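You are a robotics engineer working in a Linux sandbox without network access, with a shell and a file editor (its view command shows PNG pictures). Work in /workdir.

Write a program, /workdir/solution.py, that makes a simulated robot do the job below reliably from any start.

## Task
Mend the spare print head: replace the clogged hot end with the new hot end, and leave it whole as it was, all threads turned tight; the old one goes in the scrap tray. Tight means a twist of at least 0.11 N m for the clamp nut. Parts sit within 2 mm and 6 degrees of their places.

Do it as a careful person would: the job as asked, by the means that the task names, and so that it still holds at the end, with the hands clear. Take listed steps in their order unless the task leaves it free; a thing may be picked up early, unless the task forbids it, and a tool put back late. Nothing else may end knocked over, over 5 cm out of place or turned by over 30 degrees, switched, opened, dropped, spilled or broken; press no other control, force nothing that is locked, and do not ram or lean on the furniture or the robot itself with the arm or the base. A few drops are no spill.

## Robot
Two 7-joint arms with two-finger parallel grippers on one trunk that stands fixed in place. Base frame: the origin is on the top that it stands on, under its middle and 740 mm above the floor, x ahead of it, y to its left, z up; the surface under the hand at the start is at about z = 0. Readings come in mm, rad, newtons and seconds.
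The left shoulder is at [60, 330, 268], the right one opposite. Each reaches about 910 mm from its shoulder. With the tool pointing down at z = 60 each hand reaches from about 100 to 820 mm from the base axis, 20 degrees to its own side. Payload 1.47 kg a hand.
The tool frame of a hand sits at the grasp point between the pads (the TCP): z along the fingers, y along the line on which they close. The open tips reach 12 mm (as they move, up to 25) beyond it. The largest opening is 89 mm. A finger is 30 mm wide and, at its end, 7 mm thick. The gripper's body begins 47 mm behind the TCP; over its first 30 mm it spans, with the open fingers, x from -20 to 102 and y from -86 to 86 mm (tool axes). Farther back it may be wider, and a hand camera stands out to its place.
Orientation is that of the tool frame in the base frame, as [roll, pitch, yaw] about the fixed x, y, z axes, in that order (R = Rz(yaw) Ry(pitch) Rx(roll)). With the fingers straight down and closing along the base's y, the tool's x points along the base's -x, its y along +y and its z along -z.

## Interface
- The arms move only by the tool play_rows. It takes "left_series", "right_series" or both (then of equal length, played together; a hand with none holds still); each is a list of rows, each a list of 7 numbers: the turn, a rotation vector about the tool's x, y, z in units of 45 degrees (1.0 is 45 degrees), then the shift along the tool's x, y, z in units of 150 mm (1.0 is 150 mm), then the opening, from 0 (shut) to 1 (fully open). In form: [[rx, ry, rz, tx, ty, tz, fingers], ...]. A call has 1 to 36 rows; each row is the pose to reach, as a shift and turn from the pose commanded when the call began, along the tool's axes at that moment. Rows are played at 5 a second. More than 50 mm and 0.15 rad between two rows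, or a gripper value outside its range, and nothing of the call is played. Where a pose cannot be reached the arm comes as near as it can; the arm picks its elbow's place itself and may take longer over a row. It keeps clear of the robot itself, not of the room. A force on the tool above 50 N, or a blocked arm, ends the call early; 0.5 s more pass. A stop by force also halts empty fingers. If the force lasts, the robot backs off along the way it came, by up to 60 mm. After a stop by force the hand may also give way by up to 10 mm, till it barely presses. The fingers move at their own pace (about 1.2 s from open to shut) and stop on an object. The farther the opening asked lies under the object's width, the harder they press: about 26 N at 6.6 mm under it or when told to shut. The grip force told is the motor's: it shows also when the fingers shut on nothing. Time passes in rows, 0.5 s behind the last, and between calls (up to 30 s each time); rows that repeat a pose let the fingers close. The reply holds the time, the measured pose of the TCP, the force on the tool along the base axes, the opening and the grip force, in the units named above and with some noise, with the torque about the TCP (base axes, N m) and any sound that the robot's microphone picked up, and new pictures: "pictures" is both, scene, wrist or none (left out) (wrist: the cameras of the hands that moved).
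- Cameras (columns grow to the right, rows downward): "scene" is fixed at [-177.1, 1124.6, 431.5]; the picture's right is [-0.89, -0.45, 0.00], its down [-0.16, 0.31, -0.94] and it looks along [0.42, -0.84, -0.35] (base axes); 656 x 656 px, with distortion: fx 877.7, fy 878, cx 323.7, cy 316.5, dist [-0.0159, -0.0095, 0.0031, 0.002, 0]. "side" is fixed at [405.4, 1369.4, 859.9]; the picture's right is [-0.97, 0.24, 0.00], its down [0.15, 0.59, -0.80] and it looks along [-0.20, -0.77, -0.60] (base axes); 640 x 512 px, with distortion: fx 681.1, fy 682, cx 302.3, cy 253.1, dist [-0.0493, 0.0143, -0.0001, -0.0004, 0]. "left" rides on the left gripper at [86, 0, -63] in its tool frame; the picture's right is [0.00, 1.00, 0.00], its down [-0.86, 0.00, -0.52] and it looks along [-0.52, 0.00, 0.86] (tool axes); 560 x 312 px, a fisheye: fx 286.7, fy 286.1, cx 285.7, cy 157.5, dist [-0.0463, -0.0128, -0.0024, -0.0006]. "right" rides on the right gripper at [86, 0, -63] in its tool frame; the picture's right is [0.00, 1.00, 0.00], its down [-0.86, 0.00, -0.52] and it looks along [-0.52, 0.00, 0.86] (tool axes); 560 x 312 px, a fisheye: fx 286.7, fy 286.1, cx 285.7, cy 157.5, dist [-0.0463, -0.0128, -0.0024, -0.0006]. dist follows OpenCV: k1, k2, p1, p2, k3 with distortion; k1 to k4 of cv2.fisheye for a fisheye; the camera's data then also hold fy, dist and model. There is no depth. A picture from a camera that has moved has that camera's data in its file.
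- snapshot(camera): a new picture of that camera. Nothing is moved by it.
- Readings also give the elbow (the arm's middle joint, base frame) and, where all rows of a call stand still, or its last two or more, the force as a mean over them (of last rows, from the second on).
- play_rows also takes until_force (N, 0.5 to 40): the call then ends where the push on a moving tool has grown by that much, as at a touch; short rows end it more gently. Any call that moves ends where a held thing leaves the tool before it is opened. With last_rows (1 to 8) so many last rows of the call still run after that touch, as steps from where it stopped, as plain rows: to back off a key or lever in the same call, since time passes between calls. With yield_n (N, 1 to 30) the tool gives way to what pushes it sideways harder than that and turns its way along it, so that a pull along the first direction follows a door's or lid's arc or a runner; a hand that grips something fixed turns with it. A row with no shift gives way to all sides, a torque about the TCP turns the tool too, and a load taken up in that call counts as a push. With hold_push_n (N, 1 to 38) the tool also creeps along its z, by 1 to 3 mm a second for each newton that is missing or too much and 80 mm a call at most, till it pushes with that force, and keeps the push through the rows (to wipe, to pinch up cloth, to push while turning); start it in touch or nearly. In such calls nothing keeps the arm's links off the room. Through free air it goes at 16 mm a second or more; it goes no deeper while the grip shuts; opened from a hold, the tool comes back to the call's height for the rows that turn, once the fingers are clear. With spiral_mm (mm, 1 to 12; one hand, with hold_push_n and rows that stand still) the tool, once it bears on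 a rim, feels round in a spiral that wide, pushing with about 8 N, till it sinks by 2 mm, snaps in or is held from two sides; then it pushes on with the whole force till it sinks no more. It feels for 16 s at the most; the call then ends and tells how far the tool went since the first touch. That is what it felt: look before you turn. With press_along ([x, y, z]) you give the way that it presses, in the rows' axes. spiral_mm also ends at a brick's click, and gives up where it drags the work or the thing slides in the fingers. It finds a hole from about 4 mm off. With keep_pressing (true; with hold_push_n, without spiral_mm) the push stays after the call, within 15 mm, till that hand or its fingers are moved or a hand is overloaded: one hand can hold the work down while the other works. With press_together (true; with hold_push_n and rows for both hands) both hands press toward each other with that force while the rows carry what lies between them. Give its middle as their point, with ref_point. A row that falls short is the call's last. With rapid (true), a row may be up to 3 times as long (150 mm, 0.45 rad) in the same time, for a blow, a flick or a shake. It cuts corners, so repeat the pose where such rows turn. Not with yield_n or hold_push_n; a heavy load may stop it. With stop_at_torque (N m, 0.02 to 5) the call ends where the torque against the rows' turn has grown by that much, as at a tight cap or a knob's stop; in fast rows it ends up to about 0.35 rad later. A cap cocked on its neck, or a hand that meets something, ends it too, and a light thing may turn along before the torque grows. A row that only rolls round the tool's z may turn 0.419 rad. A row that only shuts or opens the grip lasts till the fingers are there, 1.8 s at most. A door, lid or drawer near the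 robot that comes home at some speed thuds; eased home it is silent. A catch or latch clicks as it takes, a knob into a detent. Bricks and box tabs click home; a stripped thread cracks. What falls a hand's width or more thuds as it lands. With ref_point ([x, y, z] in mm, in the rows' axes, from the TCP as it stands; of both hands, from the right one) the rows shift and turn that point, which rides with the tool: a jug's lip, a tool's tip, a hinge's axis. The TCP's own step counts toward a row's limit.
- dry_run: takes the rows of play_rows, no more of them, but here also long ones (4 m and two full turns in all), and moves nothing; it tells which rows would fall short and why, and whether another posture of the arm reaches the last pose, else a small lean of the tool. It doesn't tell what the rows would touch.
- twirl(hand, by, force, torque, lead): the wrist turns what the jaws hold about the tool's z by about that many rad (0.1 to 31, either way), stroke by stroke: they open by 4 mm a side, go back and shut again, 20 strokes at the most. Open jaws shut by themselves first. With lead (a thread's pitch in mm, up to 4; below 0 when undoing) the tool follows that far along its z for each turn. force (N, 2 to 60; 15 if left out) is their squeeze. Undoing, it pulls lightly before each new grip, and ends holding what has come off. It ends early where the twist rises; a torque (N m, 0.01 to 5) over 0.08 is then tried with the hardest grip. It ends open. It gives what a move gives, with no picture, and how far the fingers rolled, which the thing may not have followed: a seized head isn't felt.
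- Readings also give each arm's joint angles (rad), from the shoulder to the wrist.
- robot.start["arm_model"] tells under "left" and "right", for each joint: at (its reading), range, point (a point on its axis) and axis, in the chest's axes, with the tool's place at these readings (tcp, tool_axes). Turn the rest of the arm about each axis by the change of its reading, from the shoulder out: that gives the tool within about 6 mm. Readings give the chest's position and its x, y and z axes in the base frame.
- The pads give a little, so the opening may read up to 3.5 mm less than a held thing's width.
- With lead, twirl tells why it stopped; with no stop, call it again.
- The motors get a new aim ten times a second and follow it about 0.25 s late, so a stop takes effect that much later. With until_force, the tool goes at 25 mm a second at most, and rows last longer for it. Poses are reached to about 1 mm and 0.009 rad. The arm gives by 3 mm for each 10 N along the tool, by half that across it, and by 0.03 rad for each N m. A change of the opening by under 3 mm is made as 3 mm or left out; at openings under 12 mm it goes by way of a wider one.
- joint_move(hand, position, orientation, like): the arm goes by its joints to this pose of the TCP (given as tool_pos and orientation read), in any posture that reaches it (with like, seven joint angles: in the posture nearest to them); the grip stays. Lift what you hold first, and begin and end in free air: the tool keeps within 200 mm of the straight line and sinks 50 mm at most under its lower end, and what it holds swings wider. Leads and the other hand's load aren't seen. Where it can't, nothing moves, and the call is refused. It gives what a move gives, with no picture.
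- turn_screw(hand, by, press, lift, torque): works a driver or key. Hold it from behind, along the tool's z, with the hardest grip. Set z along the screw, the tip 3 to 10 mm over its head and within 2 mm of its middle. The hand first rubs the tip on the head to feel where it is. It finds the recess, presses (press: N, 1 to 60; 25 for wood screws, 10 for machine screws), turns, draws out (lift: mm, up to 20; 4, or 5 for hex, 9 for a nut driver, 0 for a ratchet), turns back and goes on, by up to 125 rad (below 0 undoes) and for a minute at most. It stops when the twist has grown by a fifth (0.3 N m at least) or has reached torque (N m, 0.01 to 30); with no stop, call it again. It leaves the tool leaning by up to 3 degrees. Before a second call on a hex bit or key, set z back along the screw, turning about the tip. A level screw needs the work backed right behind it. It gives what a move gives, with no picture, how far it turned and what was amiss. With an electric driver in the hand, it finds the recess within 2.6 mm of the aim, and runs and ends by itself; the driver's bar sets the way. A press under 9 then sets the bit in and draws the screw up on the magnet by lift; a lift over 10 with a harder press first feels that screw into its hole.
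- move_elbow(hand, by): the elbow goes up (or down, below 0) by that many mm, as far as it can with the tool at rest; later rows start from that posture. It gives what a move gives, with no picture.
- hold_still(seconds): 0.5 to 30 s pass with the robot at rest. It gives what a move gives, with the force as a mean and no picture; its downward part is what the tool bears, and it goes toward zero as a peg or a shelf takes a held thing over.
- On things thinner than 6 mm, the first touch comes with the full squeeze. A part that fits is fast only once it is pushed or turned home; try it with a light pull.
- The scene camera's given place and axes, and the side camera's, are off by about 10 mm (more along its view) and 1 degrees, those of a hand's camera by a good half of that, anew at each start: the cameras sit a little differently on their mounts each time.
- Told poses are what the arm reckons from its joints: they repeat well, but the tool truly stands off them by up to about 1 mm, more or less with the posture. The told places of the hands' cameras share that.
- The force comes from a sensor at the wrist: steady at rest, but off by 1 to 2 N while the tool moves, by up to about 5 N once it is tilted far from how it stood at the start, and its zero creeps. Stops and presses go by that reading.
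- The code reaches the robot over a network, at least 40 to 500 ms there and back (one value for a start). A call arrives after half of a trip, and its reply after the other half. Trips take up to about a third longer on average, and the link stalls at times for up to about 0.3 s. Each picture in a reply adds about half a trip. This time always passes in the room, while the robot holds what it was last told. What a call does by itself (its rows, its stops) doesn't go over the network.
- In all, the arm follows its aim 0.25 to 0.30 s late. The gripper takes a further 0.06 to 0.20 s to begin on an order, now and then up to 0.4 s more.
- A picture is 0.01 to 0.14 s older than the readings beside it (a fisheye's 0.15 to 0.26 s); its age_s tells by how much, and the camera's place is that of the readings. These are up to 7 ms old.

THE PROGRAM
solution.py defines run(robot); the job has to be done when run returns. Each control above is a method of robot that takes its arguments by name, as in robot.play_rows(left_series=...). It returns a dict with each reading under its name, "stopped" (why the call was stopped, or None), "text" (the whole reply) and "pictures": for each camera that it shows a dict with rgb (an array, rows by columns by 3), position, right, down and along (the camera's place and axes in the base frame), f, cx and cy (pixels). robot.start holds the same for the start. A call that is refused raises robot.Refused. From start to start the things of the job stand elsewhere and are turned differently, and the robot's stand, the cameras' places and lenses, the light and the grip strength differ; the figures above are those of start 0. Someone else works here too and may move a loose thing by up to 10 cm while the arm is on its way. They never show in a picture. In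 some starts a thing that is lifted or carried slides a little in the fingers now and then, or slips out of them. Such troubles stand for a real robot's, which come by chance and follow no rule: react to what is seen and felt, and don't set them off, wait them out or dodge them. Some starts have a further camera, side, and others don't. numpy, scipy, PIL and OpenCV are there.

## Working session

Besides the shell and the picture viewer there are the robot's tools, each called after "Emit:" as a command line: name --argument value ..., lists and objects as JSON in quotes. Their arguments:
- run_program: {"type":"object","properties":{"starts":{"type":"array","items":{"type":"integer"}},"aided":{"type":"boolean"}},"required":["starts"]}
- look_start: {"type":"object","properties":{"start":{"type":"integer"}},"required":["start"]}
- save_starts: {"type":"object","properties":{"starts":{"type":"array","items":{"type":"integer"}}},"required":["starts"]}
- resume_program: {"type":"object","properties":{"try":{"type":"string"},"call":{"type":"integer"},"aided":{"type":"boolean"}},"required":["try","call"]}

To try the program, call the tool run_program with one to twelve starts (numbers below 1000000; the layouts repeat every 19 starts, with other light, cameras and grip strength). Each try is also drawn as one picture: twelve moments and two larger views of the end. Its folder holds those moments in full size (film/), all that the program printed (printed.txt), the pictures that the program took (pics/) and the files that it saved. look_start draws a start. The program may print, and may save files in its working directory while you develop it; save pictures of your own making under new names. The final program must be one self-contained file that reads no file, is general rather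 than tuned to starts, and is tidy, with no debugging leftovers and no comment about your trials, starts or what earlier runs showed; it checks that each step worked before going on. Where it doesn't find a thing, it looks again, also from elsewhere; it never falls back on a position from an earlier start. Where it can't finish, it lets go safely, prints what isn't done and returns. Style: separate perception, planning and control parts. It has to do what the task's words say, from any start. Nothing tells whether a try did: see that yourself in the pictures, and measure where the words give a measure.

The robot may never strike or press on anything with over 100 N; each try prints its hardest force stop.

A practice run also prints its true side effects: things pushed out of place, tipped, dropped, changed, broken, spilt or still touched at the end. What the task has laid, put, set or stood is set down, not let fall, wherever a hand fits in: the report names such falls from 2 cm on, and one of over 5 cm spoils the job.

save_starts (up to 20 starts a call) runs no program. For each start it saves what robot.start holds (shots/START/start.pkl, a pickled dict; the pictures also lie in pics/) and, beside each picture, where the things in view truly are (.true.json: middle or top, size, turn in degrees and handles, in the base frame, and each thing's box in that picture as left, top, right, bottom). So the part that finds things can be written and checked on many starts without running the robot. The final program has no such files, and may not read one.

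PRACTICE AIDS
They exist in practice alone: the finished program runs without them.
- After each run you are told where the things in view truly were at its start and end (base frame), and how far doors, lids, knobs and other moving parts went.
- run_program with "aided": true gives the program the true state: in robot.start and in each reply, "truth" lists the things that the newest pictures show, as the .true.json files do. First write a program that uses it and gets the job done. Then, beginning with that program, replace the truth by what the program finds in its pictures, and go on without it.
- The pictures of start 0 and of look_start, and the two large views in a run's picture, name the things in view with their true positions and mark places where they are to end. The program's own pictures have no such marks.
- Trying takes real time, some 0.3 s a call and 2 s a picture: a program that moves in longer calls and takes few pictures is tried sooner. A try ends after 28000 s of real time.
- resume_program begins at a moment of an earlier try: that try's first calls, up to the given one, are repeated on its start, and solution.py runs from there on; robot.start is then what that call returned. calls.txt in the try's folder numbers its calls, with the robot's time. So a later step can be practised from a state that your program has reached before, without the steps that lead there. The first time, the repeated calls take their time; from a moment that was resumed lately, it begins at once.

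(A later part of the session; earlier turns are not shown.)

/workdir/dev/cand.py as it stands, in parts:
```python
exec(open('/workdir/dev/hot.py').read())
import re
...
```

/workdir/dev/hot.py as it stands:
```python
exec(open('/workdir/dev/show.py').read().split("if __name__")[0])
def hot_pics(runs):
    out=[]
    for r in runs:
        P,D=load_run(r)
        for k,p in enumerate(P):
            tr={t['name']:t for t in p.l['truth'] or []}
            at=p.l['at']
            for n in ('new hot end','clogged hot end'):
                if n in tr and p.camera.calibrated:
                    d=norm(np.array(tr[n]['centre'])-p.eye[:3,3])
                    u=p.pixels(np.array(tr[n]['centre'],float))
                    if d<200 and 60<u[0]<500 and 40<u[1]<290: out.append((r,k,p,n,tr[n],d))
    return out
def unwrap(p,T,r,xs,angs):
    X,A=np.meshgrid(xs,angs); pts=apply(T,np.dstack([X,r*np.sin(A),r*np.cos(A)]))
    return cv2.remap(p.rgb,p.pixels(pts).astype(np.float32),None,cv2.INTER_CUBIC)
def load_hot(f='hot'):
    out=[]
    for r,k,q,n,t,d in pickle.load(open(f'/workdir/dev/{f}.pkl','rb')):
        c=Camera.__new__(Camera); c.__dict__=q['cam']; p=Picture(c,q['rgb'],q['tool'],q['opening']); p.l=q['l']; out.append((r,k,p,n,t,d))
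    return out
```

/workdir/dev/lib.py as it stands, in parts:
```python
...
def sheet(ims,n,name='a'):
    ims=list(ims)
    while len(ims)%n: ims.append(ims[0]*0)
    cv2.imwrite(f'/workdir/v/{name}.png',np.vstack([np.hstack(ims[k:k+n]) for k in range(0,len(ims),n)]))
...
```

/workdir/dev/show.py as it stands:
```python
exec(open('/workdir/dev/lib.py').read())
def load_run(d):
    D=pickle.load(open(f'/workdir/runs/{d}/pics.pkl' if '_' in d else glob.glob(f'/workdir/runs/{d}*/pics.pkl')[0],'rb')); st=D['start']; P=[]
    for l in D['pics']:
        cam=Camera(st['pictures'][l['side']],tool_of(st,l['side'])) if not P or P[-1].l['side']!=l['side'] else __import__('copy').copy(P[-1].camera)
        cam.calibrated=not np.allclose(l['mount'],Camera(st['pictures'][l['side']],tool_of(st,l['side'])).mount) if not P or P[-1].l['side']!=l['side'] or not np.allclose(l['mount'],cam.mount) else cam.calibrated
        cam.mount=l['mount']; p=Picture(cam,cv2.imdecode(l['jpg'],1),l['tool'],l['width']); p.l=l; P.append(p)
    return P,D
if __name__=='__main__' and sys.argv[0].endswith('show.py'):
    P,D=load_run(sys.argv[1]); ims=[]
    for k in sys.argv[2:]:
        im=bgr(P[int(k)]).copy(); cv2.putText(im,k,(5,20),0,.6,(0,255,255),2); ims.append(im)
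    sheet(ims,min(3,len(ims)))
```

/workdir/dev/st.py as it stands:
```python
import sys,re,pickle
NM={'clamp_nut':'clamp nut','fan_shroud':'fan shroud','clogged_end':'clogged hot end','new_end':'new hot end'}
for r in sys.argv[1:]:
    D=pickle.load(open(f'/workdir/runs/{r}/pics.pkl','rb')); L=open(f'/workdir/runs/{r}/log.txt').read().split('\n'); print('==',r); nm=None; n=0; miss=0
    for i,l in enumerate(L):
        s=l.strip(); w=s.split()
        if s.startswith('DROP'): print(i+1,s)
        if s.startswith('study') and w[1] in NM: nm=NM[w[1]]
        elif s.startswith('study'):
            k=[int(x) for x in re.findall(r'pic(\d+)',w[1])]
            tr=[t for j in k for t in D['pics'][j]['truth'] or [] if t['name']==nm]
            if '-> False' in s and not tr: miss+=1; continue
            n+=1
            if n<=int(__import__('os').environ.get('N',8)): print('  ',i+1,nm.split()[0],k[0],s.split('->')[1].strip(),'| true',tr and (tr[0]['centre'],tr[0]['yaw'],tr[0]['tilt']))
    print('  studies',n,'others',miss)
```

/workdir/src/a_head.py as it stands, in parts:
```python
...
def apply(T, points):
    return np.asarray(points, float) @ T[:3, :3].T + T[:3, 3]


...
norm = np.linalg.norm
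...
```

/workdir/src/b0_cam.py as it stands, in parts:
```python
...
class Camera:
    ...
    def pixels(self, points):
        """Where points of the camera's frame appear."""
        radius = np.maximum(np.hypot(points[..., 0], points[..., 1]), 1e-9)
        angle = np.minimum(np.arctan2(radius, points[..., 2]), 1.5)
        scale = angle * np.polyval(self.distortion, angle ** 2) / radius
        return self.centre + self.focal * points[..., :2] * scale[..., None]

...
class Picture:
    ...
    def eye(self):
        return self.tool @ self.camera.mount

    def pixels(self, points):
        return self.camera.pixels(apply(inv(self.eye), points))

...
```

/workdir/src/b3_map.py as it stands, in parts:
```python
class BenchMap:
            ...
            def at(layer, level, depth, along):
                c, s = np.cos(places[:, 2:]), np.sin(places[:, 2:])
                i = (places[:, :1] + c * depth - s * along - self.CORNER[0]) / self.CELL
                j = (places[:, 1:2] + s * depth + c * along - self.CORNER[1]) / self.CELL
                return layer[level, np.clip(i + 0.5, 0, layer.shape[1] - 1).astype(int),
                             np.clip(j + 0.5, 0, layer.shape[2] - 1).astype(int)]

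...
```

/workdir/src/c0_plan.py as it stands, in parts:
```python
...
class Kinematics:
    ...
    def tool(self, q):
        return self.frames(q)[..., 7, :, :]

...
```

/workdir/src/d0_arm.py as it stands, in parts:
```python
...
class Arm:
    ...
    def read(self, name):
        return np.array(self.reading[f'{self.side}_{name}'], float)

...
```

Emit:
run_program --starts '[95,96,97,98,99,100,101,102,103,104,110,113]' --aided true

```text
start 95: the program ran to its end; ended at 802 s after 400 calls; force stops 0; side effects: none; picture: runs/026_start95/film.png
truly, at the start (base frame, mm): new hot end middle [319.0, 323.0, 11.0], turned 154.0 degrees; fan shroud middle [228.0, 370.0, 50.0], turned -90.0 degrees; clamp nut middle [253.0, 356.0, 70.0], turned -90.0 degrees; clogged hot end middle [209.0, 370.0, 44.0], turned -90.0 degrees; scrap top [230.0, 570.0, 4.0], turned -87.0 degrees; ball bearing middle [290.0, -14.0, 16.0], turned -90.0 degrees; ball bearing middle [289.0, -48.0, 15.0], turned 0.0 degrees; ball bearing middle [289.0, -88.0, 15.0], turned 0.0 degrees; ball bearing middle [289.0, -128.0, 15.0], turned 0.0 degrees; leaflet middle [497.0, 333.0, 133.0], turned -93.0 degrees; axle pin middle [141.0, -30.0, 7.0], turned -170.0 degrees; leaflet middle [479.0, -280.0, 133.0], turned -90.0 degrees; axle pin middle [141.0, -90.0, 7.0], turned -175.0 degrees; axle pin middle [142.0, -150.0, 7.0], turned -180.0 degrees; scrap tray middle [230.0, 570.0, 13.0], turned -87.0 degrees
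truly, at the end (base frame, mm): new hot end middle [209.0, 370.0, 44.0], turned -90.0 degrees; fan shroud middle [228.0, 370.0, 50.0], turned -90.0 degrees; clamp nut middle [253.0, 356.0, 70.0], turned 109.0 degrees; clogged hot end middle [226.0, 570.0, 15.0], turned 3.0 degrees; scrap top [230.0, 570.0, 4.0], turned -87.0 degrees; scrap tray middle [230.0, 570.0, 13.0], turned -87.0 degrees; leaflet middle [497.0, 333.0, 133.0], turned -93.0 degrees; platter middle [260.0, -480.0, 11.0], turned -90.0 degrees; leaflet middle [479.0, -280.0, 133.0], turned -90.0 degrees
calls 400 pics 46 real 800 cpu 62 MB 349

start 96: the program ran to its end; ended at 764 s after 393 calls; force stops 0; side effects: none; picture: runs/026_start96/film.png
truly, at the start (base frame, mm): new hot end middle [196.0, 146.0, 11.0], turned 154.0 degrees; fan shroud middle [228.0, 370.0, 50.0], turned -90.0 degrees; clamp nut middle [253.0, 356.0, 70.0], turned -90.0 degrees; clogged hot end middle [209.0, 370.0, 44.0], turned -90.0 degrees; scrap top [230.0, 570.0, 4.0], turned -87.0 degrees; scrap tray middle [230.0, 570.0, 13.0], turned -87.0 degrees; ball bearing middle [290.0, -14.0, 16.0], turned -90.0 degrees; ball bearing middle [289.0, -48.0, 15.0], turned 0.0 degrees; ball bearing middle [289.0, -88.0, 15.0], turned 0.0 degrees; ball bearing middle [289.0, -128.0, 15.0], turned 0.0 degrees; leaflet middle [479.0, -280.0, 133.0], turned -90.0 degrees; axle pin middle [141.0, -30.0, 7.0], turned -170.0 degrees
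truly, at the end (base frame, mm): new hot end middle [210.0, 370.0, 44.0], turned -89.0 degrees; fan shroud middle [228.0, 370.0, 50.0], turned -90.0 degrees; clamp nut middle [253.0, 356.0, 70.0], turned 106.0 degrees; clogged hot end middle [229.0, 570.0, 15.0], turned 3.0 degrees; scrap top [230.0, 570.0, 4.0], turned -87.0 degrees; scrap tray middle [230.0, 570.0, 13.0], turned -87.0 degrees; leaflet middle [448.0, 431.0, 133.0], turned -101.0 degrees; platter middle [260.0, -480.0, 11.0], turned -90.0 degrees; leaflet middle [479.0, -280.0, 133.0], turned -90.0 degrees
calls 393 pics 43 real 788 cpu 65 MB 362

start 97: the program ran to its end; ended at 773 s after 416 calls; force stops 0; side effects: none; picture: runs/026_start97/film.png
truly, at the start (base frame, mm): new hot end middle [362.0, -245.0, 11.0], turned 88.0 degrees; fan shroud middle [112.0, -143.0, 50.0], turned -45.0 degrees; clamp nut middle [139.0, -135.0, 70.0], turned -45.0 degrees; clogged hot end middle [99.0, -156.0, 44.0], turned -45.0 degrees; scrap top [2.0, -187.0, 4.0], turned -92.0 degrees; leaflet middle [353.0, -9.0, 133.0], turned -46.0 degrees; axle pin middle [376.0, -529.0, 7.0], turned -130.0 degrees; axle pin middle [333.0, -487.0, 7.0], turned -125.0 degrees; axle pin middle [418.0, -572.0, 7.0], turned -135.0 degrees; ball bearing middle [427.0, -371.0, 16.0], turned -45.0 degrees; ball bearing middle [479.0, -423.0, 15.0], turned 45.0 degrees; ball bearing middle [451.0, -395.0, 15.0], turned 45.0 degrees; ball bearing middle [507.0, -452.0, 15.0], turned 45.0 degrees; turntable base middle [558.0, -615.0, 30.0], turned -45.0 degrees
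truly, at the end (base frame, mm): new hot end middle [99.0, -156.0, 44.0], turned -45.0 degrees; fan shroud middle [112.0, -143.0, 50.0], turned -45.0 degrees; clamp nut middle [139.0, -135.0, 70.0], turned -84.0 degrees; clogged hot end middle [1.0, -187.0, 15.0], turned 147.0 degrees; scrap top [2.0, -187.0, 4.0], turned -92.0 degrees; scrap tray middle [2.0, -187.0, 13.0], turned -92.0 degrees; leaflet middle [353.0, -9.0, 133.0], turned -46.0 degrees
calls 416 pics 42 real 827 cpu 75 MB 355

start 98: the program ran to its end; ended at 703 s after 366 calls; force stops 0; side effects: none; picture: runs/026_start98/film.png
truly, at the start (base frame, mm): new hot end middle [305.0, 193.0, 11.0], turned -97.0 degrees; fan shroud middle [228.0, 370.0, 50.0], turned -90.0 degrees; clamp nut middle [253.0, 356.0, 70.0], turned -90.0 degrees; clogged hot end middle [209.0, 370.0, 44.0], turned -90.0 degrees; scrap top [230.0, 570.0, 4.0], turned -87.0 degrees; ball bearing middle [290.0, -14.0, 16.0], turned -90.0 degrees; ball bearing middle [289.0, -48.0, 15.0], turned 0.0 degrees; ball bearing middle [289.0, -88.0, 15.0], turned 0.0 degrees; ball bearing middle [289.0, -128.0, 15.0], turned 0.0 degrees; axle pin middle [141.0, -30.0, 7.0], turned -170.0 degrees; axle pin middle [141.0, -90.0, 7.0], turned -175.0 degrees; leaflet middle [479.0, -280.0, 133.0], turned -90.0 degrees; scrap tray middle [230.0, 570.0, 13.0], turned -87.0 degrees; leaflet middle [491.0, 418.0, 133.0], turned -92.0 degrees; axle pin middle [142.0, -150.0, 7.0], turned -180.0 degrees
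truly, at the end (base frame, mm): new hot end middle [210.0, 370.0, 44.0], turned -89.0 degrees; fan shroud middle [228.0, 370.0, 50.0], turned -90.0 degrees; clamp nut middle [253.0, 356.0, 70.0], turned -65.0 degrees; clogged hot end middle [234.0, 571.0, 15.0], turned 3.0 degrees; scrap top [230.0, 570.0, 4.0], turned -87.0 degrees; leaflet middle [491.0, 418.0, 133.0], turned -92.0 degrees; scrap tray middle [230.0, 570.0, 13.0], turned -87.0 degrees; platter middle [260.0, -480.0, 11.0], turned -90.0 degrees; leaflet middle [479.0, -280.0, 133.0], turned -90.0 degrees; ball bearing middle [290.0, -14.0, 16.0], turned -90.0 degrees
calls 366 pics 43 real 745 cpu 65 MB 355

start 99: the program ran to its end; ended at 768 s after 398 calls; force stops 0; side effects: none; picture: runs/026_start99/film.png
truly, at the start (base frame, mm): new hot end middle [235.0, 264.0, 11.0], turned 48.0 degrees; fan shroud middle [228.0, 370.0, 50.0], turned -90.0 degrees; clamp nut middle [253.0, 356.0, 70.0], turned -90.0 degrees; clogged hot end middle [209.0, 370.0, 44.0], turned -90.0 degrees; scrap top [230.0, 570.0, 4.0], turned -87.0 degrees; ball bearing middle [290.0, -14.0, 16.0], turned -90.0 degrees; ball bearing middle [289.0, -48.0, 15.0], turned 0.0 degrees; leaflet middle [479.0, -280.0, 133.0], turned -90.0 degrees; ball bearing middle [289.0, -88.0, 15.0], turned 0.0 degrees; ball bearing middle [289.0, -128.0, 15.0], turned 0.0 degrees; scrap tray middle [230.0, 570.0, 13.0], turned -87.0 degrees
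truly, at the end (base frame, mm): new hot end middle [209.0, 370.0, 44.0], turned -90.0 degrees; fan shroud middle [228.0, 370.0, 50.0], turned -91.0 degrees; clamp nut middle [253.0, 356.0, 70.0], turned 81.0 degrees; clogged hot end middle [229.0, 569.0, 15.0], turned 3.0 degrees; scrap top [230.0, 570.0, 4.0], turned -87.0 degrees; leaflet middle [413.0, 430.0, 133.0], turned -85.0 degrees; scrap tray middle [230.0, 570.0, 13.0], turned -87.0 degrees; leaflet middle [479.0, -280.0, 133.0], turned -90.0 degrees; platter middle [260.0, -480.0, 11.0], turned -90.0 degrees
calls 398 pics 43 real 798 cpu 69 MB 370

start 100: the program ran to its end; ended at 869 s after 384 calls; force stops 0; side effects: none; picture: runs/026_start100/film.png
truly, at the start (base frame, mm): new hot end middle [133.0, 208.0, 11.0], turned -176.0 degrees; fan shroud middle [228.0, 270.0, 50.0], turned -90.0 degrees; clamp nut middle [253.0, 256.0, 70.0], turned -90.0 degrees; clogged hot end middle [209.0, 270.0, 44.0], turned -90.0 degrees; scrap top [230.0, 470.0, 4.0], turned -87.0 degrees; leaflet middle [494.0, 332.0, 133.0], turned -94.0 degrees; ball bearing middle [290.0, -114.0, 16.0], turned -90.0 degrees; scrap tray middle [230.0, 470.0, 13.0], turned -87.0 degrees; ball bearing middle [289.0, -148.0, 15.0], turned 0.0 degrees; ball bearing middle [289.0, -188.0, 15.0], turned 0.0 degrees; ball bearing middle [289.0, -228.0, 15.0], turned 0.0 degrees
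truly, at the end (base frame, mm): new hot end middle [209.0, 270.0, 44.0], turned -90.0 degrees; fan shroud middle [228.0, 270.0, 50.0], turned -90.0 degrees; clamp nut middle [253.0, 256.0, 70.0], turned 87.0 degrees; clogged hot end middle [229.0, 469.0, 15.0], turned 3.0 degrees; scrap top [230.0, 470.0, 4.0], turned -87.0 degrees; scrap tray middle [230.0, 470.0, 13.0], turned -87.0 degrees; leaflet middle [494.0, 332.0, 133.0], turned -94.0 degrees; platter middle [260.0, -580.0, 11.0], turned -90.0 degrees
calls 384 pics 43 real 833 cpu 68 MB 351

start 101: the program ran to its end; ended at 1000 s after 567 calls; force stops 0; side effects: none; picture: runs/026_start101/film.png
truly, at the start (base frame, mm): new hot end middle [307.0, -278.0, 11.0], turned 18.0 degrees; fan shroud middle [112.0, -72.0, 50.0], turned -45.0 degrees; clamp nut middle [139.0, -64.0, 70.0], turned -45.0 degrees; clogged hot end middle [99.0, -85.0, 44.0], turned -45.0 degrees; scrap top [35.0, -155.0, 4.0], turned 53.0 degrees; leaflet middle [340.0, 17.0, 133.0], turned -49.0 degrees; axle pin middle [418.0, -501.0, 7.0], turned -135.0 degrees; axle pin middle [376.0, -459.0, 7.0], turned -130.0 degrees; ball bearing middle [507.0, -381.0, 15.0], turned 45.0 degrees; ball bearing middle [479.0, -353.0, 15.0], turned 45.0 degrees; axle pin middle [333.0, -416.0, 7.0], turned -125.0 degrees; turntable base middle [558.0, -545.0, 30.0], turned -45.0 degrees; ball bearing middle [451.0, -324.0, 15.0], turned 45.0 degrees; ball bearing middle [427.0, -300.0, 16.0], turned -45.0 degrees; leaflet middle [749.0, -355.0, 133.0], turned -45.0 degrees; platter middle [735.0, -651.0, 11.0], turned -45.0 degrees
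truly, at the end (base frame, mm): new hot end middle [99.0, -85.0, 44.0], turned 135.0 degrees; fan shroud middle [112.0, -72.0, 50.0], turned -45.0 degrees; clamp nut middle [139.0, -64.0, 70.0], turned 96.0 degrees; clogged hot end middle [39.0, -140.0, 15.0], turned -37.0 degrees; scrap top [35.0, -155.0, 4.0], turned 53.0 degrees; scrap tray middle [35.0, -155.0, 13.0], turned 53.0 degrees; leaflet middle [340.0, 17.0, 133.0], turned -49.0 degrees
calls 567 pics 69 real 962 cpu 73 MB 359

start 102: the program ran to its end; ended at 849 s after 407 calls; force stops 0; side effects: none; picture: runs/026_start102/film.png
truly, at the start (base frame, mm): new hot end middle [40.0, 95.0, 11.0], turned 95.0 degrees; fan shroud middle [122.0, 80.0, 50.0], turned 90.0 degrees; clamp nut middle [97.0, 94.0, 70.0], turned 90.0 degrees; clogged hot end middle [141.0, 80.0, 44.0], turned 90.0 degrees; scrap top [120.0, -120.0, 4.0], turned 93.0 degrees; axle pin middle [209.0, 480.0, 7.0], turned 10.0 degrees; axle pin middle [209.0, 540.0, 7.0], turned 5.0 degrees; axle pin middle [209.0, 600.0, 7.0], turned 0.0 degrees; ball bearing middle [60.0, 464.0, 16.0], turned 90.0 degrees; ball bearing middle [61.0, 498.0, 15.0], turned 180.0 degrees
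truly, at the end (base frame, mm): new hot end middle [140.0, 80.0, 44.0], turned 90.0 degrees; fan shroud middle [122.0, 80.0, 50.0], turned 90.0 degrees; clamp nut middle [97.0, 94.0, 70.0], turned -170.0 degrees; clogged hot end middle [122.0, -121.0, 15.0], turned 153.0 degrees; scrap top [120.0, -120.0, 4.0], turned 93.0 degrees; leaflet middle [-159.0, 147.0, 133.0], turned 91.0 degrees; scrap tray middle [120.0, -120.0, 13.0], turned 93.0 degrees; ball bearing middle [60.0, 464.0, 16.0], turned 90.0 degrees
calls 407 pics 45 real 833 cpu 65 MB 317

start 103: the program ran to its end; ended at 886 s after 425 calls; force stops 0; side effects: none; picture: runs/026_start103/film.png
truly, at the start (base frame, mm): new hot end middle [332.0, 197.0, 11.0], turned -133.0 degrees; fan shroud middle [228.0, 270.0, 50.0], turned -90.0 degrees; clamp nut middle [253.0, 256.0, 70.0], turned -90.0 degrees; clogged hot end middle [209.0, 270.0, 44.0], turned -90.0 degrees; scrap top [230.0, 470.0, 4.0], turned -87.0 degrees; leaflet middle [507.0, 354.0, 133.0], turned -88.0 degrees; ball bearing middle [290.0, -114.0, 16.0], turned -90.0 degrees; ball bearing middle [289.0, -148.0, 15.0], turned 0.0 degrees; scrap tray middle [230.0, 470.0, 13.0], turned -87.0 degrees; ball bearing middle [289.0, -188.0, 15.0], turned 0.0 degrees; ball bearing middle [289.0, -228.0, 15.0], turned 0.0 degrees
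truly, at the end (base frame, mm): new hot end middle [209.0, 270.0, 44.0], turned -90.0 degrees; fan shroud middle [228.0, 270.0, 50.0], turned -90.0 degrees; clamp nut middle [253.0, 256.0, 70.0], turned 13.0 degrees; clogged hot end middle [229.0, 470.0, 15.0], turned 3.0 degrees; scrap top [230.0, 470.0, 4.0], turned -87.0 degrees; scrap tray middle [230.0, 470.0, 13.0], turned -87.0 degrees; leaflet middle [507.0, 354.0, 133.0], turned -88.0 degrees; leaflet middle [479.0, -380.0, 133.0], turned -90.0 degrees; platter middle [260.0, -580.0, 11.0], turned -90.0 degrees
calls 425 pics 49 real 880 cpu 75 MB 354

start 104: the program ran to its end; ended at 977 s after 480 calls; force stops 0; side effects: none; picture: runs/026_start104/film.png
truly, at the start (base frame, mm): new hot end middle [117.0, 197.0, 11.0], turned 85.0 degrees; fan shroud middle [228.0, 170.0, 50.0], turned -90.0 degrees; clamp nut middle [253.0, 156.0, 70.0], turned -90.0 degrees; clogged hot end middle [209.0, 170.0, 44.0], turned -90.0 degrees; scrap top [230.0, 370.0, 4.0], turned -87.0 degrees; leaflet middle [453.0, 274.0, 133.0], turned -75.0 degrees; scrap tray middle [230.0, 370.0, 13.0], turned -87.0 degrees
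truly, at the end (base frame, mm): new hot end middle [210.0, 170.0, 44.0], turned -90.0 degrees; fan shroud middle [228.0, 170.0, 50.0], turned -90.0 degrees; clamp nut middle [253.0, 156.0, 70.0], turned 68.0 degrees; clogged hot end middle [233.0, 372.0, 15.0], turned -178.0 degrees; scrap top [230.0, 370.0, 4.0], turned -87.0 degrees; leaflet middle [453.0, 274.0, 133.0], turned -75.0 degrees; scrap tray middle [230.0, 370.0, 13.0], turned -87.0 degrees; platter middle [260.0, -680.0, 11.0], turned -90.0 degrees; leaflet middle [479.0, -480.0, 133.0], turned -90.0 degrees
calls 480 pics 58 real 982 cpu 98 MB 357

start 110: the program ran to its end; ended at 995 s after 520 calls; force stops 0; side effects: none; picture: runs/026_start110/film.png
truly, at the start (base frame, mm): new hot end middle [237.0, 64.0, 11.0], turned -5.0 degrees; fan shroud middle [122.0, 80.0, 50.0], turned 90.0 degrees; clamp nut middle [97.0, 94.0, 70.0], turned 90.0 degrees; clogged hot end middle [141.0, 80.0, 44.0], turned 90.0 degrees; scrap top [120.0, -120.0, 4.0], turned 93.0 degrees; axle pin middle [209.0, 480.0, 7.0], turned 10.0 degrees
truly, at the end (base frame, mm): new hot end middle [140.0, 80.0, 44.0], turned 90.0 degrees; fan shroud middle [122.0, 80.0, 50.0], turned 90.0 degrees; clamp nut middle [97.0, 94.0, 70.0], turned 156.0 degrees; clogged hot end middle [114.0, -105.0, 15.0], turned 2.0 degrees; scrap top [120.0, -120.0, 4.0], turned 93.0 degrees; scrap tray middle [120.0, -120.0, 13.0], turned 93.0 degrees; leaflet middle [-128.0, 730.0, 133.0], turned 90.0 degrees; leaflet middle [-164.0, 58.0, 133.0], turned 90.0 degrees; turntable base middle [140.0, 730.0, 30.0], turned 90.0 degrees; ball bearing middle [61.0, 578.0, 15.0], turned 180.0 degrees
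calls 520 pics 65 real 1026 cpu 120 MB 307

start 113: the program ran to its end; ended at 882 s after 496 calls; force stops 0; side effects: none; picture: runs/026_start113/film.png
truly, at the start (base frame, mm): new hot end middle [220.0, 137.0, 11.0], turned -67.0 degrees; fan shroud middle [122.0, 80.0, 50.0], turned 90.0 degrees; clamp nut middle [97.0, 94.0, 70.0], turned 90.0 degrees; clogged hot end middle [141.0, 80.0, 44.0], turned 90.0 degrees; scrap top [120.0, -120.0, 4.0], turned 93.0 degrees; axle pin middle [209.0, 480.0, 7.0], turned 10.0 degrees; axle pin middle [209.0, 540.0, 7.0], turned 5.0 degrees
truly, at the end (base frame, mm): new hot end middle [140.0, 80.0, 44.0], turned 90.0 degrees; fan shroud middle [122.0, 80.0, 50.0], turned 90.0 degrees; clamp nut middle [97.0, 94.0, 70.0], turned -172.0 degrees; clogged hot end middle [120.0, -119.0, 15.0], turned 3.0 degrees; scrap top [120.0, -120.0, 4.0], turned 93.0 degrees; leaflet middle [-155.0, 3.0, 133.0], turned 90.0 degrees; scrap tray middle [120.0, -120.0, 13.0], turned 93.0 degrees; leaflet middle [-128.0, 730.0, 133.0], turned 90.0 degrees; turntable base middle [140.0, 730.0, 30.0], turned 90.0 degrees; ball bearing middle [60.0, 464.0, 16.0], turned 90.0 degrees; ball bearing middle [61.0, 578.0, 15.0], turned 180.0 degrees
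calls 496 pics 54 real 902 cpu 83 MB 323
```

```bash
cd /workdir; python3 dev/sum.py 026 | cut -c1-260; N=12 python3 dev/st.py 026_start101 026_start110 026_start104
```

```text
95 low6 u9.48 uinf 14:change_hands  i[[0.09,0.01,0.31,-0.0,0.36,0.15],pic32] i[[0.12,0.12,0.93,-0.0,0.4,-0.06],pic35] i[[0.2,0.33,0.37,0.49,-0.19,-0.23],pic40] i[[0.02,0.01,0.16,-0.45,0.29,-0.0],pic45]
96 low6 u2.13 uinf 14:change_hands  231:slide i[[-0.09,0.09,-0.95,0.0,-1.0,0.03],pic32] i[[0.39,-0.26,0.46,-0.32,-0.39,0.22],pic37] i[[-0.01,0.02,0.0,-0.41,-0.39,0.0],pic42]
97 low6 uinf u5.62 18:change_hands  i[[0.1,-0.04,0.47,-0.0,0.44,-0.1],pic31] i[[0.44,-0.42,0.43,0.26,-0.49,-0.6],pic36] i[[-0.03,0.03,-0.18,-0.54,-0.11,0.0],pic41]
98 low6 u4.49 uinf 14:change_hands  i[[-0.08,0.24,-0.9,0.0,-1.09,0.16],pic32] i[[0.8,-0.04,0.31,0.07,-0.8,0.03],pic37] i[[0.03,0.01,-0.08,-0.42,0.43,-0.0],pic42]
99 low6 u5.78 uinf 14:change_hands  231:slide i[[-0.16,-0.13,-0.42,0.0,-1.24,-0.27],pic32] 268:slide i[[-0.21,-0.36,-0.17,-0.38,-0.03,-0.05],pic37] i[[0.04,0.01,-0.03,-0.33,0.44,0.0],pic42]
100 low6 u8.23 uinf 13:change_hands  230:slide i[[0.01,0.16,0.82,-0.0,0.13,-0.33],pic32] i[[0.89,0.07,0.24,0.23,-1.23,-0.07],pic37] i[[0.01,0.02,0.01,-0.62,0.07,0.0],pic42]
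101 low6 uinf uinf 19:change_hands  210:pick!Slipped('the new hot end slipped out of the  225:search new_end 261:slide i[[-0.01,-0.09,0.25,-0.0,0.03,-0.18],pic37] i[[-0.07,-0.14,0.23,-0.0,0.23,-0.23],pic40] i[[-0.03,-0.02,0.24,-0.0,0.08,0.0],pic43] i[[-0.06,-0
102 low6 u6.58 u9.47 16:change_hands  i[[-0.07,-0.07,-1.19,0.0,-0.65,0.01],pic31] i[[0.02,-0.07,0.35,-0.0,0.74,-0.12],pic34] i[[0.78,-0.12,0.5,-0.09,-0.44,0.13],pic39] i[[0.02,-0.01,0.16,-0.23,0.38,-0.0],pic44]
103 low6 u1.37 uinf 14:change_hands  178:pick!Slipped('the clogged hot end slipped out of  193:search clogged_end i[[0.08,0.12,0.58,0.0,0.44,0.05],pic38] i[[0.46,0.12,0.13,-0.0,-0.78,-0.17],pic43] i[[0.06,0.01,0.13,-0.5,0.5,0.0],pic48]
104 low7 u2.22 u21.63 14:change_hands  209:home_in(new_end)F 213:search new_end 246:search new_end i[[-0.01,-0.09,0.08,0.0,-0.15,-0.2],pic44] i[[-0.12,0.05,-1.13,0.0,-0.84,0.08],pic47] i[[-0.83,-0.26,-0.84,-0.07,1.15,0.02],pic52] i[[0.0,0.02,-0.35,-0.0,0.08,0.
110 low12 u7.31 u6.40 15:change_hands  181:pick!Slipped('the clogged hot end slipped out of  197:search clogged_end i[[-0.08,-0.08,-0.5,0.0,-1.19,0.06],pic38] 284:insert!Askew('the fan shroud does not sit in the ha 291:slide 301:slide 312:slide 323:slide 335:l
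113 low7 u4.88 u5.75 15:change_hands  196:travel!OutOfReach('no clear posture for the arm') 197:change_hands  i[[-0.04,-0.05,-0.86,0.0,-1.32,-0.03],pic43] i[[0.31,0.0,0.22,-0.25,-0.38,0.04],pic48] i[[0.05,-0.03,0.33,-0.14,0.72,-0.0],pic53]
== 026_start101
   235 new 30 True (272.04 -389.04 10.80 | 0.0 0.0 -0.5) up 1 seat 0 score 0.70 | true ([272.0, -389.0, 11.0], 90.0, 95)
  studies 1 others 0
== 026_start110
   207 clogged 27 True (140.49 79.84 44.00 | -0.0 0.0 -179.9) up 0 seat 1 score 0.63 | true ([140.0, 80.0, 44.0], 90.0, 53)
   348 fan 48 True (225.11 69.61 5.20 | 0.4 46.2 -169.1) up 0 seat 0 score 0.72 | true ([213.0, 68.0, 20.0], 101.0, 46)
   380 fan 52 True (262.66 107.03 0.00 | 0.0 0.0 135.0) up 1 seat 0 score 0.76 | true ([264.0, 106.0, 19.0], 45.0, 0)
  studies 3 others 0
== 026_start104
   224 new 31 True (179.76 259.03 10.80 | 0.0 0.0 174.5) up 1 seat 0 score 0.56 | true ([180.0, 259.0, 11.0], 85.0, 11)
   257 new 37 True (287.12 16.77 10.80 | 0.0 0.0 44.8) up 1 seat 0 score 0.53 | true ([287.0, 17.0, 11.0], -45.0, 11)
  studies 2 others 0
```

```bash
cd /workdir; sed -n 205,300p runs/026_start101/log.txt | cut -c1-230; grep -n "inspect\|heater" runs/026_start101/log.txt | cut -c1-150; python3 - <<'E'
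import pickle
D=pickle.load(open('/workdir/runs/026_start101/pics.pkl','rb'))
for k,p in enumerate(D['pics']):
    for t in p['truth'] or []:
        if t['name']=='new hot end' and k>24: print(k,t['centre'],t['yaw'],t['tilt'],end='; ')
E
```

```text
    #254 t465 p5 {'until': 6}[42.3, -144.3, 43.1] yaw 53 w 21.8 F [0.3, 0.0, -0.7] Mz 0.02 q [2.4, -1.2, -1.2, 3.1, -1.2, 1.2, 1.5]  err [-0.3, -0.5, -0.3]
    #255 t469 p23 {'until': 3.5}[42.3, -143.5, 34.9] yaw 53 w 21.8 F [0.4, -0.4, 0.3] Mz 0.03 q [2.4, -1.2, -1.3, 3.1, -1.3, 1.2, 1.5] stopped in row 17 (right hand): force err [-0.3, 0.3, 4.5]
   #256 t470 p2 [42.3, -143.5, 34.8] yaw 53 w 33.5 F [0.6, -0.2, 0.0] Mz 0.02 q [2.4, -1.2, -1.3, 3.1, -1.3, 1.2, 1.5]  err [-0.3, 0.3, -0.1]
   #257 t472 p7 [43.1, -144.0, 79.9] yaw 53 w 33.5 F [0.3, -0.3, -0.6] Mz 0.02 q [2.4, -1.3, -1.0, 3.1, -1.0, 1.4, 1.4]  err [0.5, -0.2, 0.0]
shift_part new_end  -> None 
 pick new_end !! Slipped('the new hot end slipped out of the fingers')
  reach_for new_end -> [(0.00 0.00 0.00 | 0.0 0.0 0.0),(0.00 0.00 19.50 | 180.0 0.0 0.0)] 
   #260 t475 p4 [42.6, -144.4, 140.3] yaw 53 w 33.5 F [0.5, 0.0, -0.2] Mz 0.02 q [2.5, -1.4, -0.8, 3.0, -0.8, 1.5, 1.5]  err [-0.0, -0.6, 0.3]
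   travel [163] [new_end] -> 0 q [2.42, 1.05, -2.23, 2.83, 0.8, 1.26, -2.37]
  home_in new_end (0.00 0.00 19.50 | 180.0 0.0 0.0) -> True 
   spot pic27  -> S (307.95 -278.30 10.80 | 0.0 0.0 107.6) sup 0.75
   #274 t497 p4 {'until': 8}[307.5, -278.5, 65.2] yaw 107 w 33.5 F [0.4, 0.0, 0.0] Mz 0.02 q [2.4, 0.9, -2.0, 2.9, 1.0, 1.0, -2.4]  err [-0.5, -0.2, -0.1]
   spot pic28  -> S (307.84 -278.32 10.80 | 0.0 0.0 108.3) sup 0.73
   #277 t501 p2 {'until': 8}[308.1, -278.3, 42.5] yaw 108 w 33.5 F [0.2, -0.4, -0.2] Mz 0.02 q [2.3, 0.8, -1.8, 2.9, 1.1, 0.9, -2.4]  err [0.3, 0.0, 0.2]
   #278 t503 p9 {'until': 5}[307.8, -278.7, 30.0] yaw 108 w 33.5 F [0.2, -0.1, 0.0] Mz 0.02 q [2.2, 0.7, -1.8, 2.9, 1.2, 0.8, -2.5]  err [-0.0, -0.4, -0.3]
  shut_on new_end -> True 
   #279 t505 p2 [307.8, -278.8, 30.1] yaw 109 w 21.8 F [0.3, -0.3, 0.3] Mz 0.03 q [2.2, 0.7, -1.8, 2.9, 1.2, 0.8, -2.5]  err [-0.0, -0.5, -0.2]
  #280 t507 p8 {'until': 15}[308.3, -278.4, 50.6] yaw 109 w 21.8 F [0.5, -0.5, -0.7] Mz 0.02 q [2.3, 0.8, -1.9, 2.9, 1.1, 0.9, -2.4]  err [0.5, -0.1, 0.3]
  #281 t508 p5 [307.1, -278.9, 140.3] yaw 109 w 0.0 F [0.3, -0.1, -0.1] Mz 0.02 q [2.4, 1.1, -2.2, 2.8, 0.8, 1.3, -2.4] stopped in row 5 (right hand): the held thing left the tool err [-0.7, -0.6, 0.3]
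 #282 t510 p2 [307.2, -279.0, 140.1] yaw 109 w 33.9 F [0.3, -0.2, 0.0] Mz 0.02 q [2.4, 1.1, -2.2, 2.8, 0.8, 1.3, -2.4]  err [0.1, -0.1, -0.2]
 search new_end -> None 
  travel [24] -> 3 q [2.35, 1.06, -2.53, 2.62, 0.75, 1.62, -2.07]
  confirm new_end [(270.95 -393.01 10.80 | 0.0 0.0 6.4),(167.29 -109.26 10.80 | 0.0 0.0 47.9),(29.47 -136.32 10.80 | 0.0 0.0 -156.4)] -> True 
   study new_end -> True 
    travel [36] -> 3 q [2.06, 0.89, -2.18, 2.83, 0.8, 1.1, -2.36]
    travel [36] !! OutOfReach('no clear posture for the arm')
     #290 t519 p2 [322.8, -373.7, 139.7] yaw 90 w 33.9 F [0.1, -0.4, -0.3] Mz 0.02 q [2.1, 0.9, -2.2, 2.8, 0.8, 1.2, -2.4]  err [-0.5, -0.0, -0.3]
    travel [36] -> 1 q [2.12, 1.11, -2.37, 2.69, 0.68, 1.44, -1.22]
    travel [36] !! OutOfReach('no clear posture for the arm')
    travel [36] -> 10 q [1.67, 0.78, -2.3, 2.54, 0.58, 1.24, 0.03]
    study [pic30,pic31,pic32] (112.58 -70.84 0.00 | 0.0 0.0 44.6) [[,(112.58 -70.84 0.00 | 0.0 0.0 44.6)]]  -> True (272.04 -389.04 10.80 | 0.0 0.0 -0.5) up 1 seat 0 score 0.70
 pick new_end -> None 
  reach_for new_end -> [(0.00 -0.38 1.72 | 12.6 0.0 0.0),(0.00 0.00 19.50 | 180.0 0.0 0.0)] 
   travel [163] [new_end] -> 3 q [1.54, 1.32, -2.18, 2.81, 0.98, 1.72, -1.32]
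  home_in new_end (0.00 -4.64 20.75 | -167.4 0.0 0.0) -> True 
   spot pic33  -> S (271.76 -389.55 10.80 | 0.0 0.0 0.0) sup 0.60
   #306 t547 p4 {'until': 8}[270.9, -393.7, 66.8] yaw -0 w 33.9 F [0.6, -0.1, -0.2] Mz 0.05 q [1.6, 1.3, -1.9, 2.9, 1.2, 1.6, -1.4]  err [-0.9, 0.5, 0.3]
   spot pic34  -> S (271.59 -389.75 10.80 | 0.0 0.0 0.3) sup 0.61
   #309 t551 p2 {'until': 8}[271.4, -394.4, 43.3] yaw 0 w 33.9 F [0.1, -0.1, -0.1] Mz 0.02 q [1.5, 1.2, -1.8, 2.9, 1.3, 1.5, -1.4]  err [-0.2, -0.0, -0.2]
   #310 t554 p10 {'until': 5}[272.1, -393.9, 31.8] yaw 0 w 33.9 F [0.3, -0.2, -0.3] Mz 0.03 q [1.5, 1.2, -1.7, 2.9, 1.4, 1.5, -1.4]  err [0.5, 0.5, 0.3]
  shut_on new_end -> True 
   #311 t555 p2 [272.0, -394.0, 31.8] yaw 0 w 21.4 F [0.2, -0.3, -0.4] Mz 0.03 q [1.5, 1.2, -1.7, 2.9, 1.4, 1.5, -1.4]  err [0.4, 0.4, 0.3]
  #312 t558 p8 {'until': 15}[271.8, -394.1, 51.7] yaw 0 w 21.4 F [0.3, -0.2, -0.7] Mz 0.04 q [1.5, 1.2, -1.8, 2.9, 1.3, 1.5, -1.4]  err [0.2, 0.3, 0.2]
  #313 t559 p5 [271.3, -394.1, 140.3] yaw 0 w 21.4 F [0.4, -0.1, -0.5] Mz 0.04 q [1.5, 1.3, -2.2, 2.8, 1.0, 1.7, -1.3]  err [-0.3, 0.3, 0.3]
 fit_hot_end new_end -> True 
  seat new_end -> None 
   carry_over new_end [[0,(98.06 -85.17 44.00 | 0.0 0.0 44.6)]] [print_head] -> (98.06 -85.17 44.00 | 0.0 0.0 44.6) 
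    travel [[0,[(98.06 -85.17 140.00 | -180.0 0.0 44.6),(98.06 -85.17 63.50 | -180.0 0.0 44.6)]]] [print_head] -> 0 q [2.59, -1.41, -1.04, 2.8, -1.02, 1.58, 1.52]
   measure_held pic35 -> True [0.01, -0.26, -0.86, -0.0, 0.01, -0.22] sup 0.29
   insert new_end (-20.40 0.00 44.00 | 0.0 0.0 0.0) -> (112.85 -71.56 -0.12 | 0.0 0.0 44.5) 
    #327 t580 p6 [98.3, -84.9, 92.3] yaw 45 w 21.4 F [0.4, -0.4, -0.6] Mz 0.02 q [2.6, -1.4, -1.2, 2.9, -1.2, 1.5, 1.5]  err [0.4, 0.1, -0.1]
    measure_held pic36 -> True [-0.0, -0.33, -0.28, 0.0, -0.01, -0.23] sup 0.33
    sight_head pic36 -> (112.85 -71.56 -0.12 | 0.0 0.0 44.5) 
    lower (98.08 -85.63 63.66 | -180.0 0.0 44.8) 12 2.50 -> 4.44 
     #330 t583 p2 {'until': 6}[98.0, -85.6, 75.3] yaw 45 w 21.4 F [0.3, 0.0, -0.8] Mz 0.02 q [2.6, -1.4, -1.3, 2.9, -1.2, 1.5, 1.5]  err [-0.1, 0.0, -0.4]
     #331 t587 p26 {'until': 3.5}[98.3, -86.3, 68.1] yaw 45 w 21.4 F [0.0, -0.8, -0.9] Mz 0.02 q [2.6, -1.4, -1.3, 2.9, -1.3, 1.4, 1.5] stopped in row 15 (right hand): force err [0.2, -0.7, 6.9]
    slide_in [0.7, 0.7, -0.0] -> 4.70 
     #332 t589 p10 [97.5, -86.3, 63.4] yaw 45 w 21.4 F [0.7, -0.9, 3.3] Mz 0.04 q [2.6, -1.4, -1.3, 2.9, -1.3, 1.4, 1.5]  err [0.5, 0.4, -4.7]
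     #333 t592 p10 [97.5, -86.3, 63.4] yaw 45 w 21.4 F [0.5, -1.2, 3.3] Mz 0.04 q [2.6, -1.4, -1.3, 2.9, -1.3, 1.4, 1.5]  err [0.0, 0.0, 0.8]
   #334 t594 p2 [97.6, -86.3, 62.3] yaw 45 w 34.3 F [0.4, -0.3, -0.2] Mz 0.02 q [2.6, -1.4, -1.3, 2.9, -1.3, 1.4, 1.5]  err [0.1, 0.0, -0.3]
  inspect new_end -> [[-0.01, -0.09, 0.25, -0.0, 0.03, -0.18],pic37] 
   #335 t595 p5 [97.4, -85.7, 92.2] yaw 45 w 34.3 F [0.4, -0.2, -0.2] Mz 0.02 q [2.6, -1.4, -1.2, 2.9, -1.2, 1.5, 1.5]  err [-0.1, 0.6, -0.4]
   sight_head pic37 -> (112.84 -71.46 0.30 | 0.0 0.0 44.6) 
  travel [4] [print_head] -> 3 q [2.32, -1.53, -1.06, 2.91, -1.02, 1.45, 1.34]
   #338 t598 p3 [97.5, -86.9, 139.7] yaw 45 w 34.3 F [0.1, -0.3, -0.2] Mz 0.02 q [2.6, -1.4, -1.0, 2.8, -1.0, 1.6, 1.5]  err [0.0, -0.6, -0.3]
  home_in new_end (-0.00 -4.17 20.58 | -168.5 0.0 0.0) -> True 
   sight_head pic38 -> (112.52 -71.42 0.12 | 0.0 -0.0 44.6) 
   #342 t603 p3 {'until': 8}[100.9, -88.7, 99.8] yaw 45 w 34.3 F [0.4, -0.1, -0.2] Mz 0.03 q [2.3, -1.5, -1.2, 3.0, -1.2, 1.4, 1.3]  err [-0.0, 0.0, 0.1]
   sight_head pic39 -> (112.67 -71.59 0.16 | 0.0 0.0 44.6) 
   #345 t607 p2 {'until': 8}[101.5, -88.9, 77.1] yaw 45 w 34.3 F [0.3, -0.1, -0.1] Mz 0.02 q [2.3, -1.5, -1.3, 3.0, -1.3, 1.3, 1.3]  err [0.4, -0.0, 0.4]
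   #346 t609 p9 {'until': 5}[101.7, -88.8, 64.7] yaw 45 w 34.3 F [0.3, 0.0, -0.2] Mz 0.03 q [2.3, -1.5, -1.4, 3.0, -1.4, 1.3, 1.3]  err [0.6, 0.1, -0.0]
  shut_on new_end -> True 
   #347 t610 p2 [101.5, -88.7, 64.7] yaw 45 w 21.8 F [0.1, 0.0, -0.2] Mz 0.03 q [2.3, -1.5, -1.4, 3.0, -1.4, 1.3, 1.3]  err [0.4, 0.2, -0.0]
  #348 t613 p7 [98.6, -85.7, 65.0] yaw 45 w 21.8 F [0.2, 0.1, 0.5] Mz 0.03 q [2.5, -1.3, -1.3, 2.9, -1.3, 1.4, 1.5]  err [0.5, 0.2, -0.2]
  #349 t614 p2 [98.6, -85.7, 64.9] yaw 45 w 33.5 F [0.3, -0.1, 0.1] Mz 0.03 q [2.5, -1.3, -1.3, 2.9, -1.3, 1.4, 1.5]  err [0.5, 0.2, -0.3]
  inspect new_end -> [[-0.07, -0.14, 0.23, -0.0, 0.23, -0.23],pic40] 
   #350 t616 p5 [98.1, -85.6, 95.1] yaw 45 w 33.5 F [0.3, -0.4, -0.2] Mz 0.02 q [2.5, -1.3, -1.2, 2.9, -1.2, 1.5, 1.5]  err [-0.0, 0.3, -0.1]
   sight_head pic40 -> (112.82 -71.42 0.12 | 0.0 0.0 44.7) 
  travel [4] [print_head] -> 3 q [2.32, -1.53, -1.06, 2.91, -1.02, 1.45, 1.34]
   #353 t619 p3 [98.1, -85.8, 140.2] yaw 45 w 33.5 F [0.0, -0.3, -0.4] Mz 0.02 q [2.6, -1.4, -1.0, 2.8, -1.0, 1.5, 1.5]  err [-0.0, 0.1, 0.2]
  home_in new_end (0.00 -4.17 20.58 | -168.5 0.0 0.0) -> True 
   sight_head pic41 -> (112.41 -71.70 0.18 | 0.0 -0.0 44.6) 
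   #357 t624 p3 {'until': 8}[101.0, -89.5, 99.9] yaw 45 w 33.5 F [0.5, -0.5, -0.1] Mz 0.03 q [2.3, -1.5, -1.2, 3.0, -1.2, 1.4, 1.3]  err [0.2, -0.5, 0.1]
   sight_head pic42 -> (112.71 -71.68 0.09 | 0.0 0.0 44.7) 
   #360 t627 p2 {'until': 8}[101.3, -88.8, 77.2] yaw 45 w 33.5 F [0.2, -0.3, -0.2] Mz 0.02 q [2.3, -1.5, -1.4, 3.0, -1.3, 1.3, 1.3]  err [0.2, 0.2, 0.5]
   #361 t630 p10 {'until': 5}[101.4, -88.5, 64.4] yaw 45 w 33.5 F [0.2, 0.0, 0.0] Mz 0.03 q [2.3, -1.5, -1.4, 3.0, -1.4, 1.3, 1.3]  err [0.3, 0.5, -0.3]
  shut_on new_end -> True 
   #362 t632 p2 [101.4, -88.5, 64.5] yaw 45 w 21.4 F [0.4, -0.7, 0.2] Mz 0.03 q [2.3, -1.5, -1.4, 3.0, -1.4, 1.3, 1.3]  err [0.3, 0.5, -0.2]
  #363 t634 p7 [98.4, -85.6, 64.8] yaw 45 w 21.4 F [0.3, -0.2, -0.1] Mz 0.03 q [2.5, -1.3, -1.3, 2.9, -1.3, 1.4, 1.5]  err [0.2, 0.4, -0.3]
  #364 t635 p2 [98.4, -85.6, 64.8] yaw 45 w 33.5 F [0.1, -0.3, -0.2] Mz 0.03 q [2.5, -1.3, -1.3, 2.9, -1.3, 1.4, 1.5]  err [0.2, 0.4, -0.3]
  inspect new_end -> [[-0.03, -0.02, 0.24, -0.0, 0.08, 0.0],pic43] 
   #365 t637 p5 [98.1, -86.1, 95.4] yaw 45 w 33.5 F [0.1, -0.2, -0.1] Mz 0.03 q [2.5, -1.3, -1.2, 2.9, -1.2, 1.4, 1.5]  err [-0.1, -0.1, 0.3]
   sight_head pic43 -> (112.85 -71.52 0.16 | 0.0 0.0 44.6) 
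  travel [4] [print_head] -> 3 q [2.32, -1.53, -1.06, 2.91, -1.02, 1.45, 1.34]
   #368 t640 p3 [97.7, -85.7, 140.1] yaw 45 w 33.5 F [0.1, 0.0, -0.2] Mz 0.02 q [2.6, -1.4, -1.0, 2.8, -1.0, 1.5, 1.5]  err [-0.5, 0.3, 0.1]
  home_in new_end (0.00 -4.17 20.58 | -168.5 0.0 0.0) -> True 
265:  inspect new_end -> [[-0.01, -0.09, 0.25, -0.0, 0.03, -0.18],pic37] 
280:  inspect new_end -> [[-0.07, -0.14, 0.23, -0.0, 0.23, -0.23],pic40] 
295:  inspect new_end -> [[-0.03, -0.02, 0.24, -0.0, 0.08, 0.0],pic43] 
310:  inspect new_end -> [[-0.06, -0.16, 0.31, -0.0, 0.14, 0.21],pic46] 
325:  inspect new_end -> [[-0.02, -0.08, 0.23, -0.0, 0.07, -0.24],pic49] 
340:  inspect new_end -> [[-0.01, -0.08, 0.23, -0.0, 0.21, -0.2],pic52] 
355:  inspect new_end -> [[0.03, -0.07, 0.32, -0.0, 0.32, -0.33],pic55] 
370:  inspect new_end -> [[0.02, -0.17, 0.57, -0.0, 0.46, -0.36],pic58] 
402:  inspect fan_shroud -> [[0.67, 0.47, 0.17, 0.71, -0.85, -0.28],pic63] 
530:  inspect clamp_nut -> [[0.01, -0.0, 0.09, -0.4, 0.67, -0.0],pic68] 
25 [307.0, -278.0, 11.0] 18.0 0; 26 [307.0, -278.0, 11.0] 18.0 0; 27 [307.0, -278.0, 11.0] 18.0 0; 28 [307.0, -278.0, 11.0] 18.0 0; 29 [272.0, -389.0, 11.0] 90.0 95; 30 [272.0, -389.0, 11.0] 90.0 95; 31 [272.0, -389.0, 11.0] 90.0 95; 32 [272.0, -389.0, 11.0] 90.0 95; 33 [272.0, -389.0, 11.0] 90.0 95; 34 [272.0, -389.0, 11.0] 90.0 95; 35 [99.0, -84.0, 120.0] 136.0 107; 36 [99.0, -84.0, 73.0] 136.0 104; 37 [98.0, -85.0, 44.0] 135.0 104; 38 [98.0, -85.0, 44.0] 135.0 104; 39 [98.0, -85.0, 44.0] 135.0 104; 40 [99.0, -85.0, 44.0] 135.0 116; 41 [99.0, -85.0, 44.0] 135.0 116; 42 [99.0, -85.0, 44.0] 135.0 116; 43 [98.0, -85.0, 44.0] 135.0 127; 44 [98.0, -85.0, 44.0] 135.0 127; 45 [98.0, -85.0, 44.0] 135.0 127; 46 [99.0, -85.0, 44.0] 135.0 138; 47 [99.0, -85.0, 44.0] 135.0 138; 48 [99.0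, -85.0, 44.0] 135.0 138; 49 [99.0, -85.0, 44.0] 135.0 147; 50 [99.0, -85.0, 44.0] 135.0 147; 51 [99.0, -85.0, 44.0] 135.0 147; 52 [99.0, -85.0, 44.0] 135.0 158; 53 [99.0, -85.0, 44.0] 135.0 158; 54 [99.0, -85.0, 44.0] 135.0 158; 55 [98.0, -85.0, 44.0] 135.0 170; 56 [98.0, -85.0, 44.0] 135.0 170; 57 [98.0, -85.0, 44.0] 135.0 170; 58 [99.0, -85.0, 44.0] 135.0 178; 59 [99.0, -85.0, 44.0] 135.0 178; 60 [99.0, -85.0, 44.0] 135.0 178; 61 [99.0, -85.0, 44.0] 135.0 178; 62 [99.0, -85.0, 44.0] 135.0 178; 63 [99.0, -85.0, 44.0] 135.0 178; 64 [99.0, -85.0, 44.0] 135.0 178; 65 [99.0, -85.0, 44.0] 135.0 178; 66 [99.0, -85.0, 44.0] 135.0 178; 67 [99.0, -85.0, 44.0] 135.0 178; 68 [99.0, -85.0, 44.0] 135.0 178; 
```

```bash
cd /workdir; cat > /tmp/t.py <<'E'
exec(open('/workdir/dev/hot.py').read())
ims=[]
def crop(r,k,name='new hot end'):
    P,D=cache(r); p=P[k]; t=next(t for t in p.l['truth'] if t['name']==name); at=p.l['at'][name] if p.l['held'] is None else p.tool@p.l['held']
    c=apply(at,(-4,0,0)); e=p.eye[:3,3]; z=(c-e)/norm(c-e); x=at[:3,0]-z*(at[:3,0]@z); x/=norm(x); y=np.cross(z,x)
    X,Y=np.meshgrid(np.linspace(-48,48,400),np.linspace(-26,26,217)); pts=c+X[...,None]*x+Y[...,None]*y
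    im=cv2.remap(p.rgb,p.pixels(pts).astype(np.float32),None,cv2.INTER_CUBIC); im=bgr(im*255/np.percentile(im,99.5)).copy()
    cv2.putText(im,f'{r[9:]} {k} tilt {t["tilt"]} d {norm(c-e):.0f}',(3,14),0,.45,(0,255,255),1); return im
cache=functools.cache(load_run)
for k in (28,34,36,39,45,51,57,58): ims.append(crop('026_start101',k))
for r,k in (('026_start97',28),('026_start97',31),('026_start96',29),('026_start96',32),('026_start95',29),('026_start95',34),('026_start102',28),('026_start102',33)): ims.append(crop(r,k))
sheet(ims,4)
E
python3 /tmp/t.py
```

```text
(no output)
```

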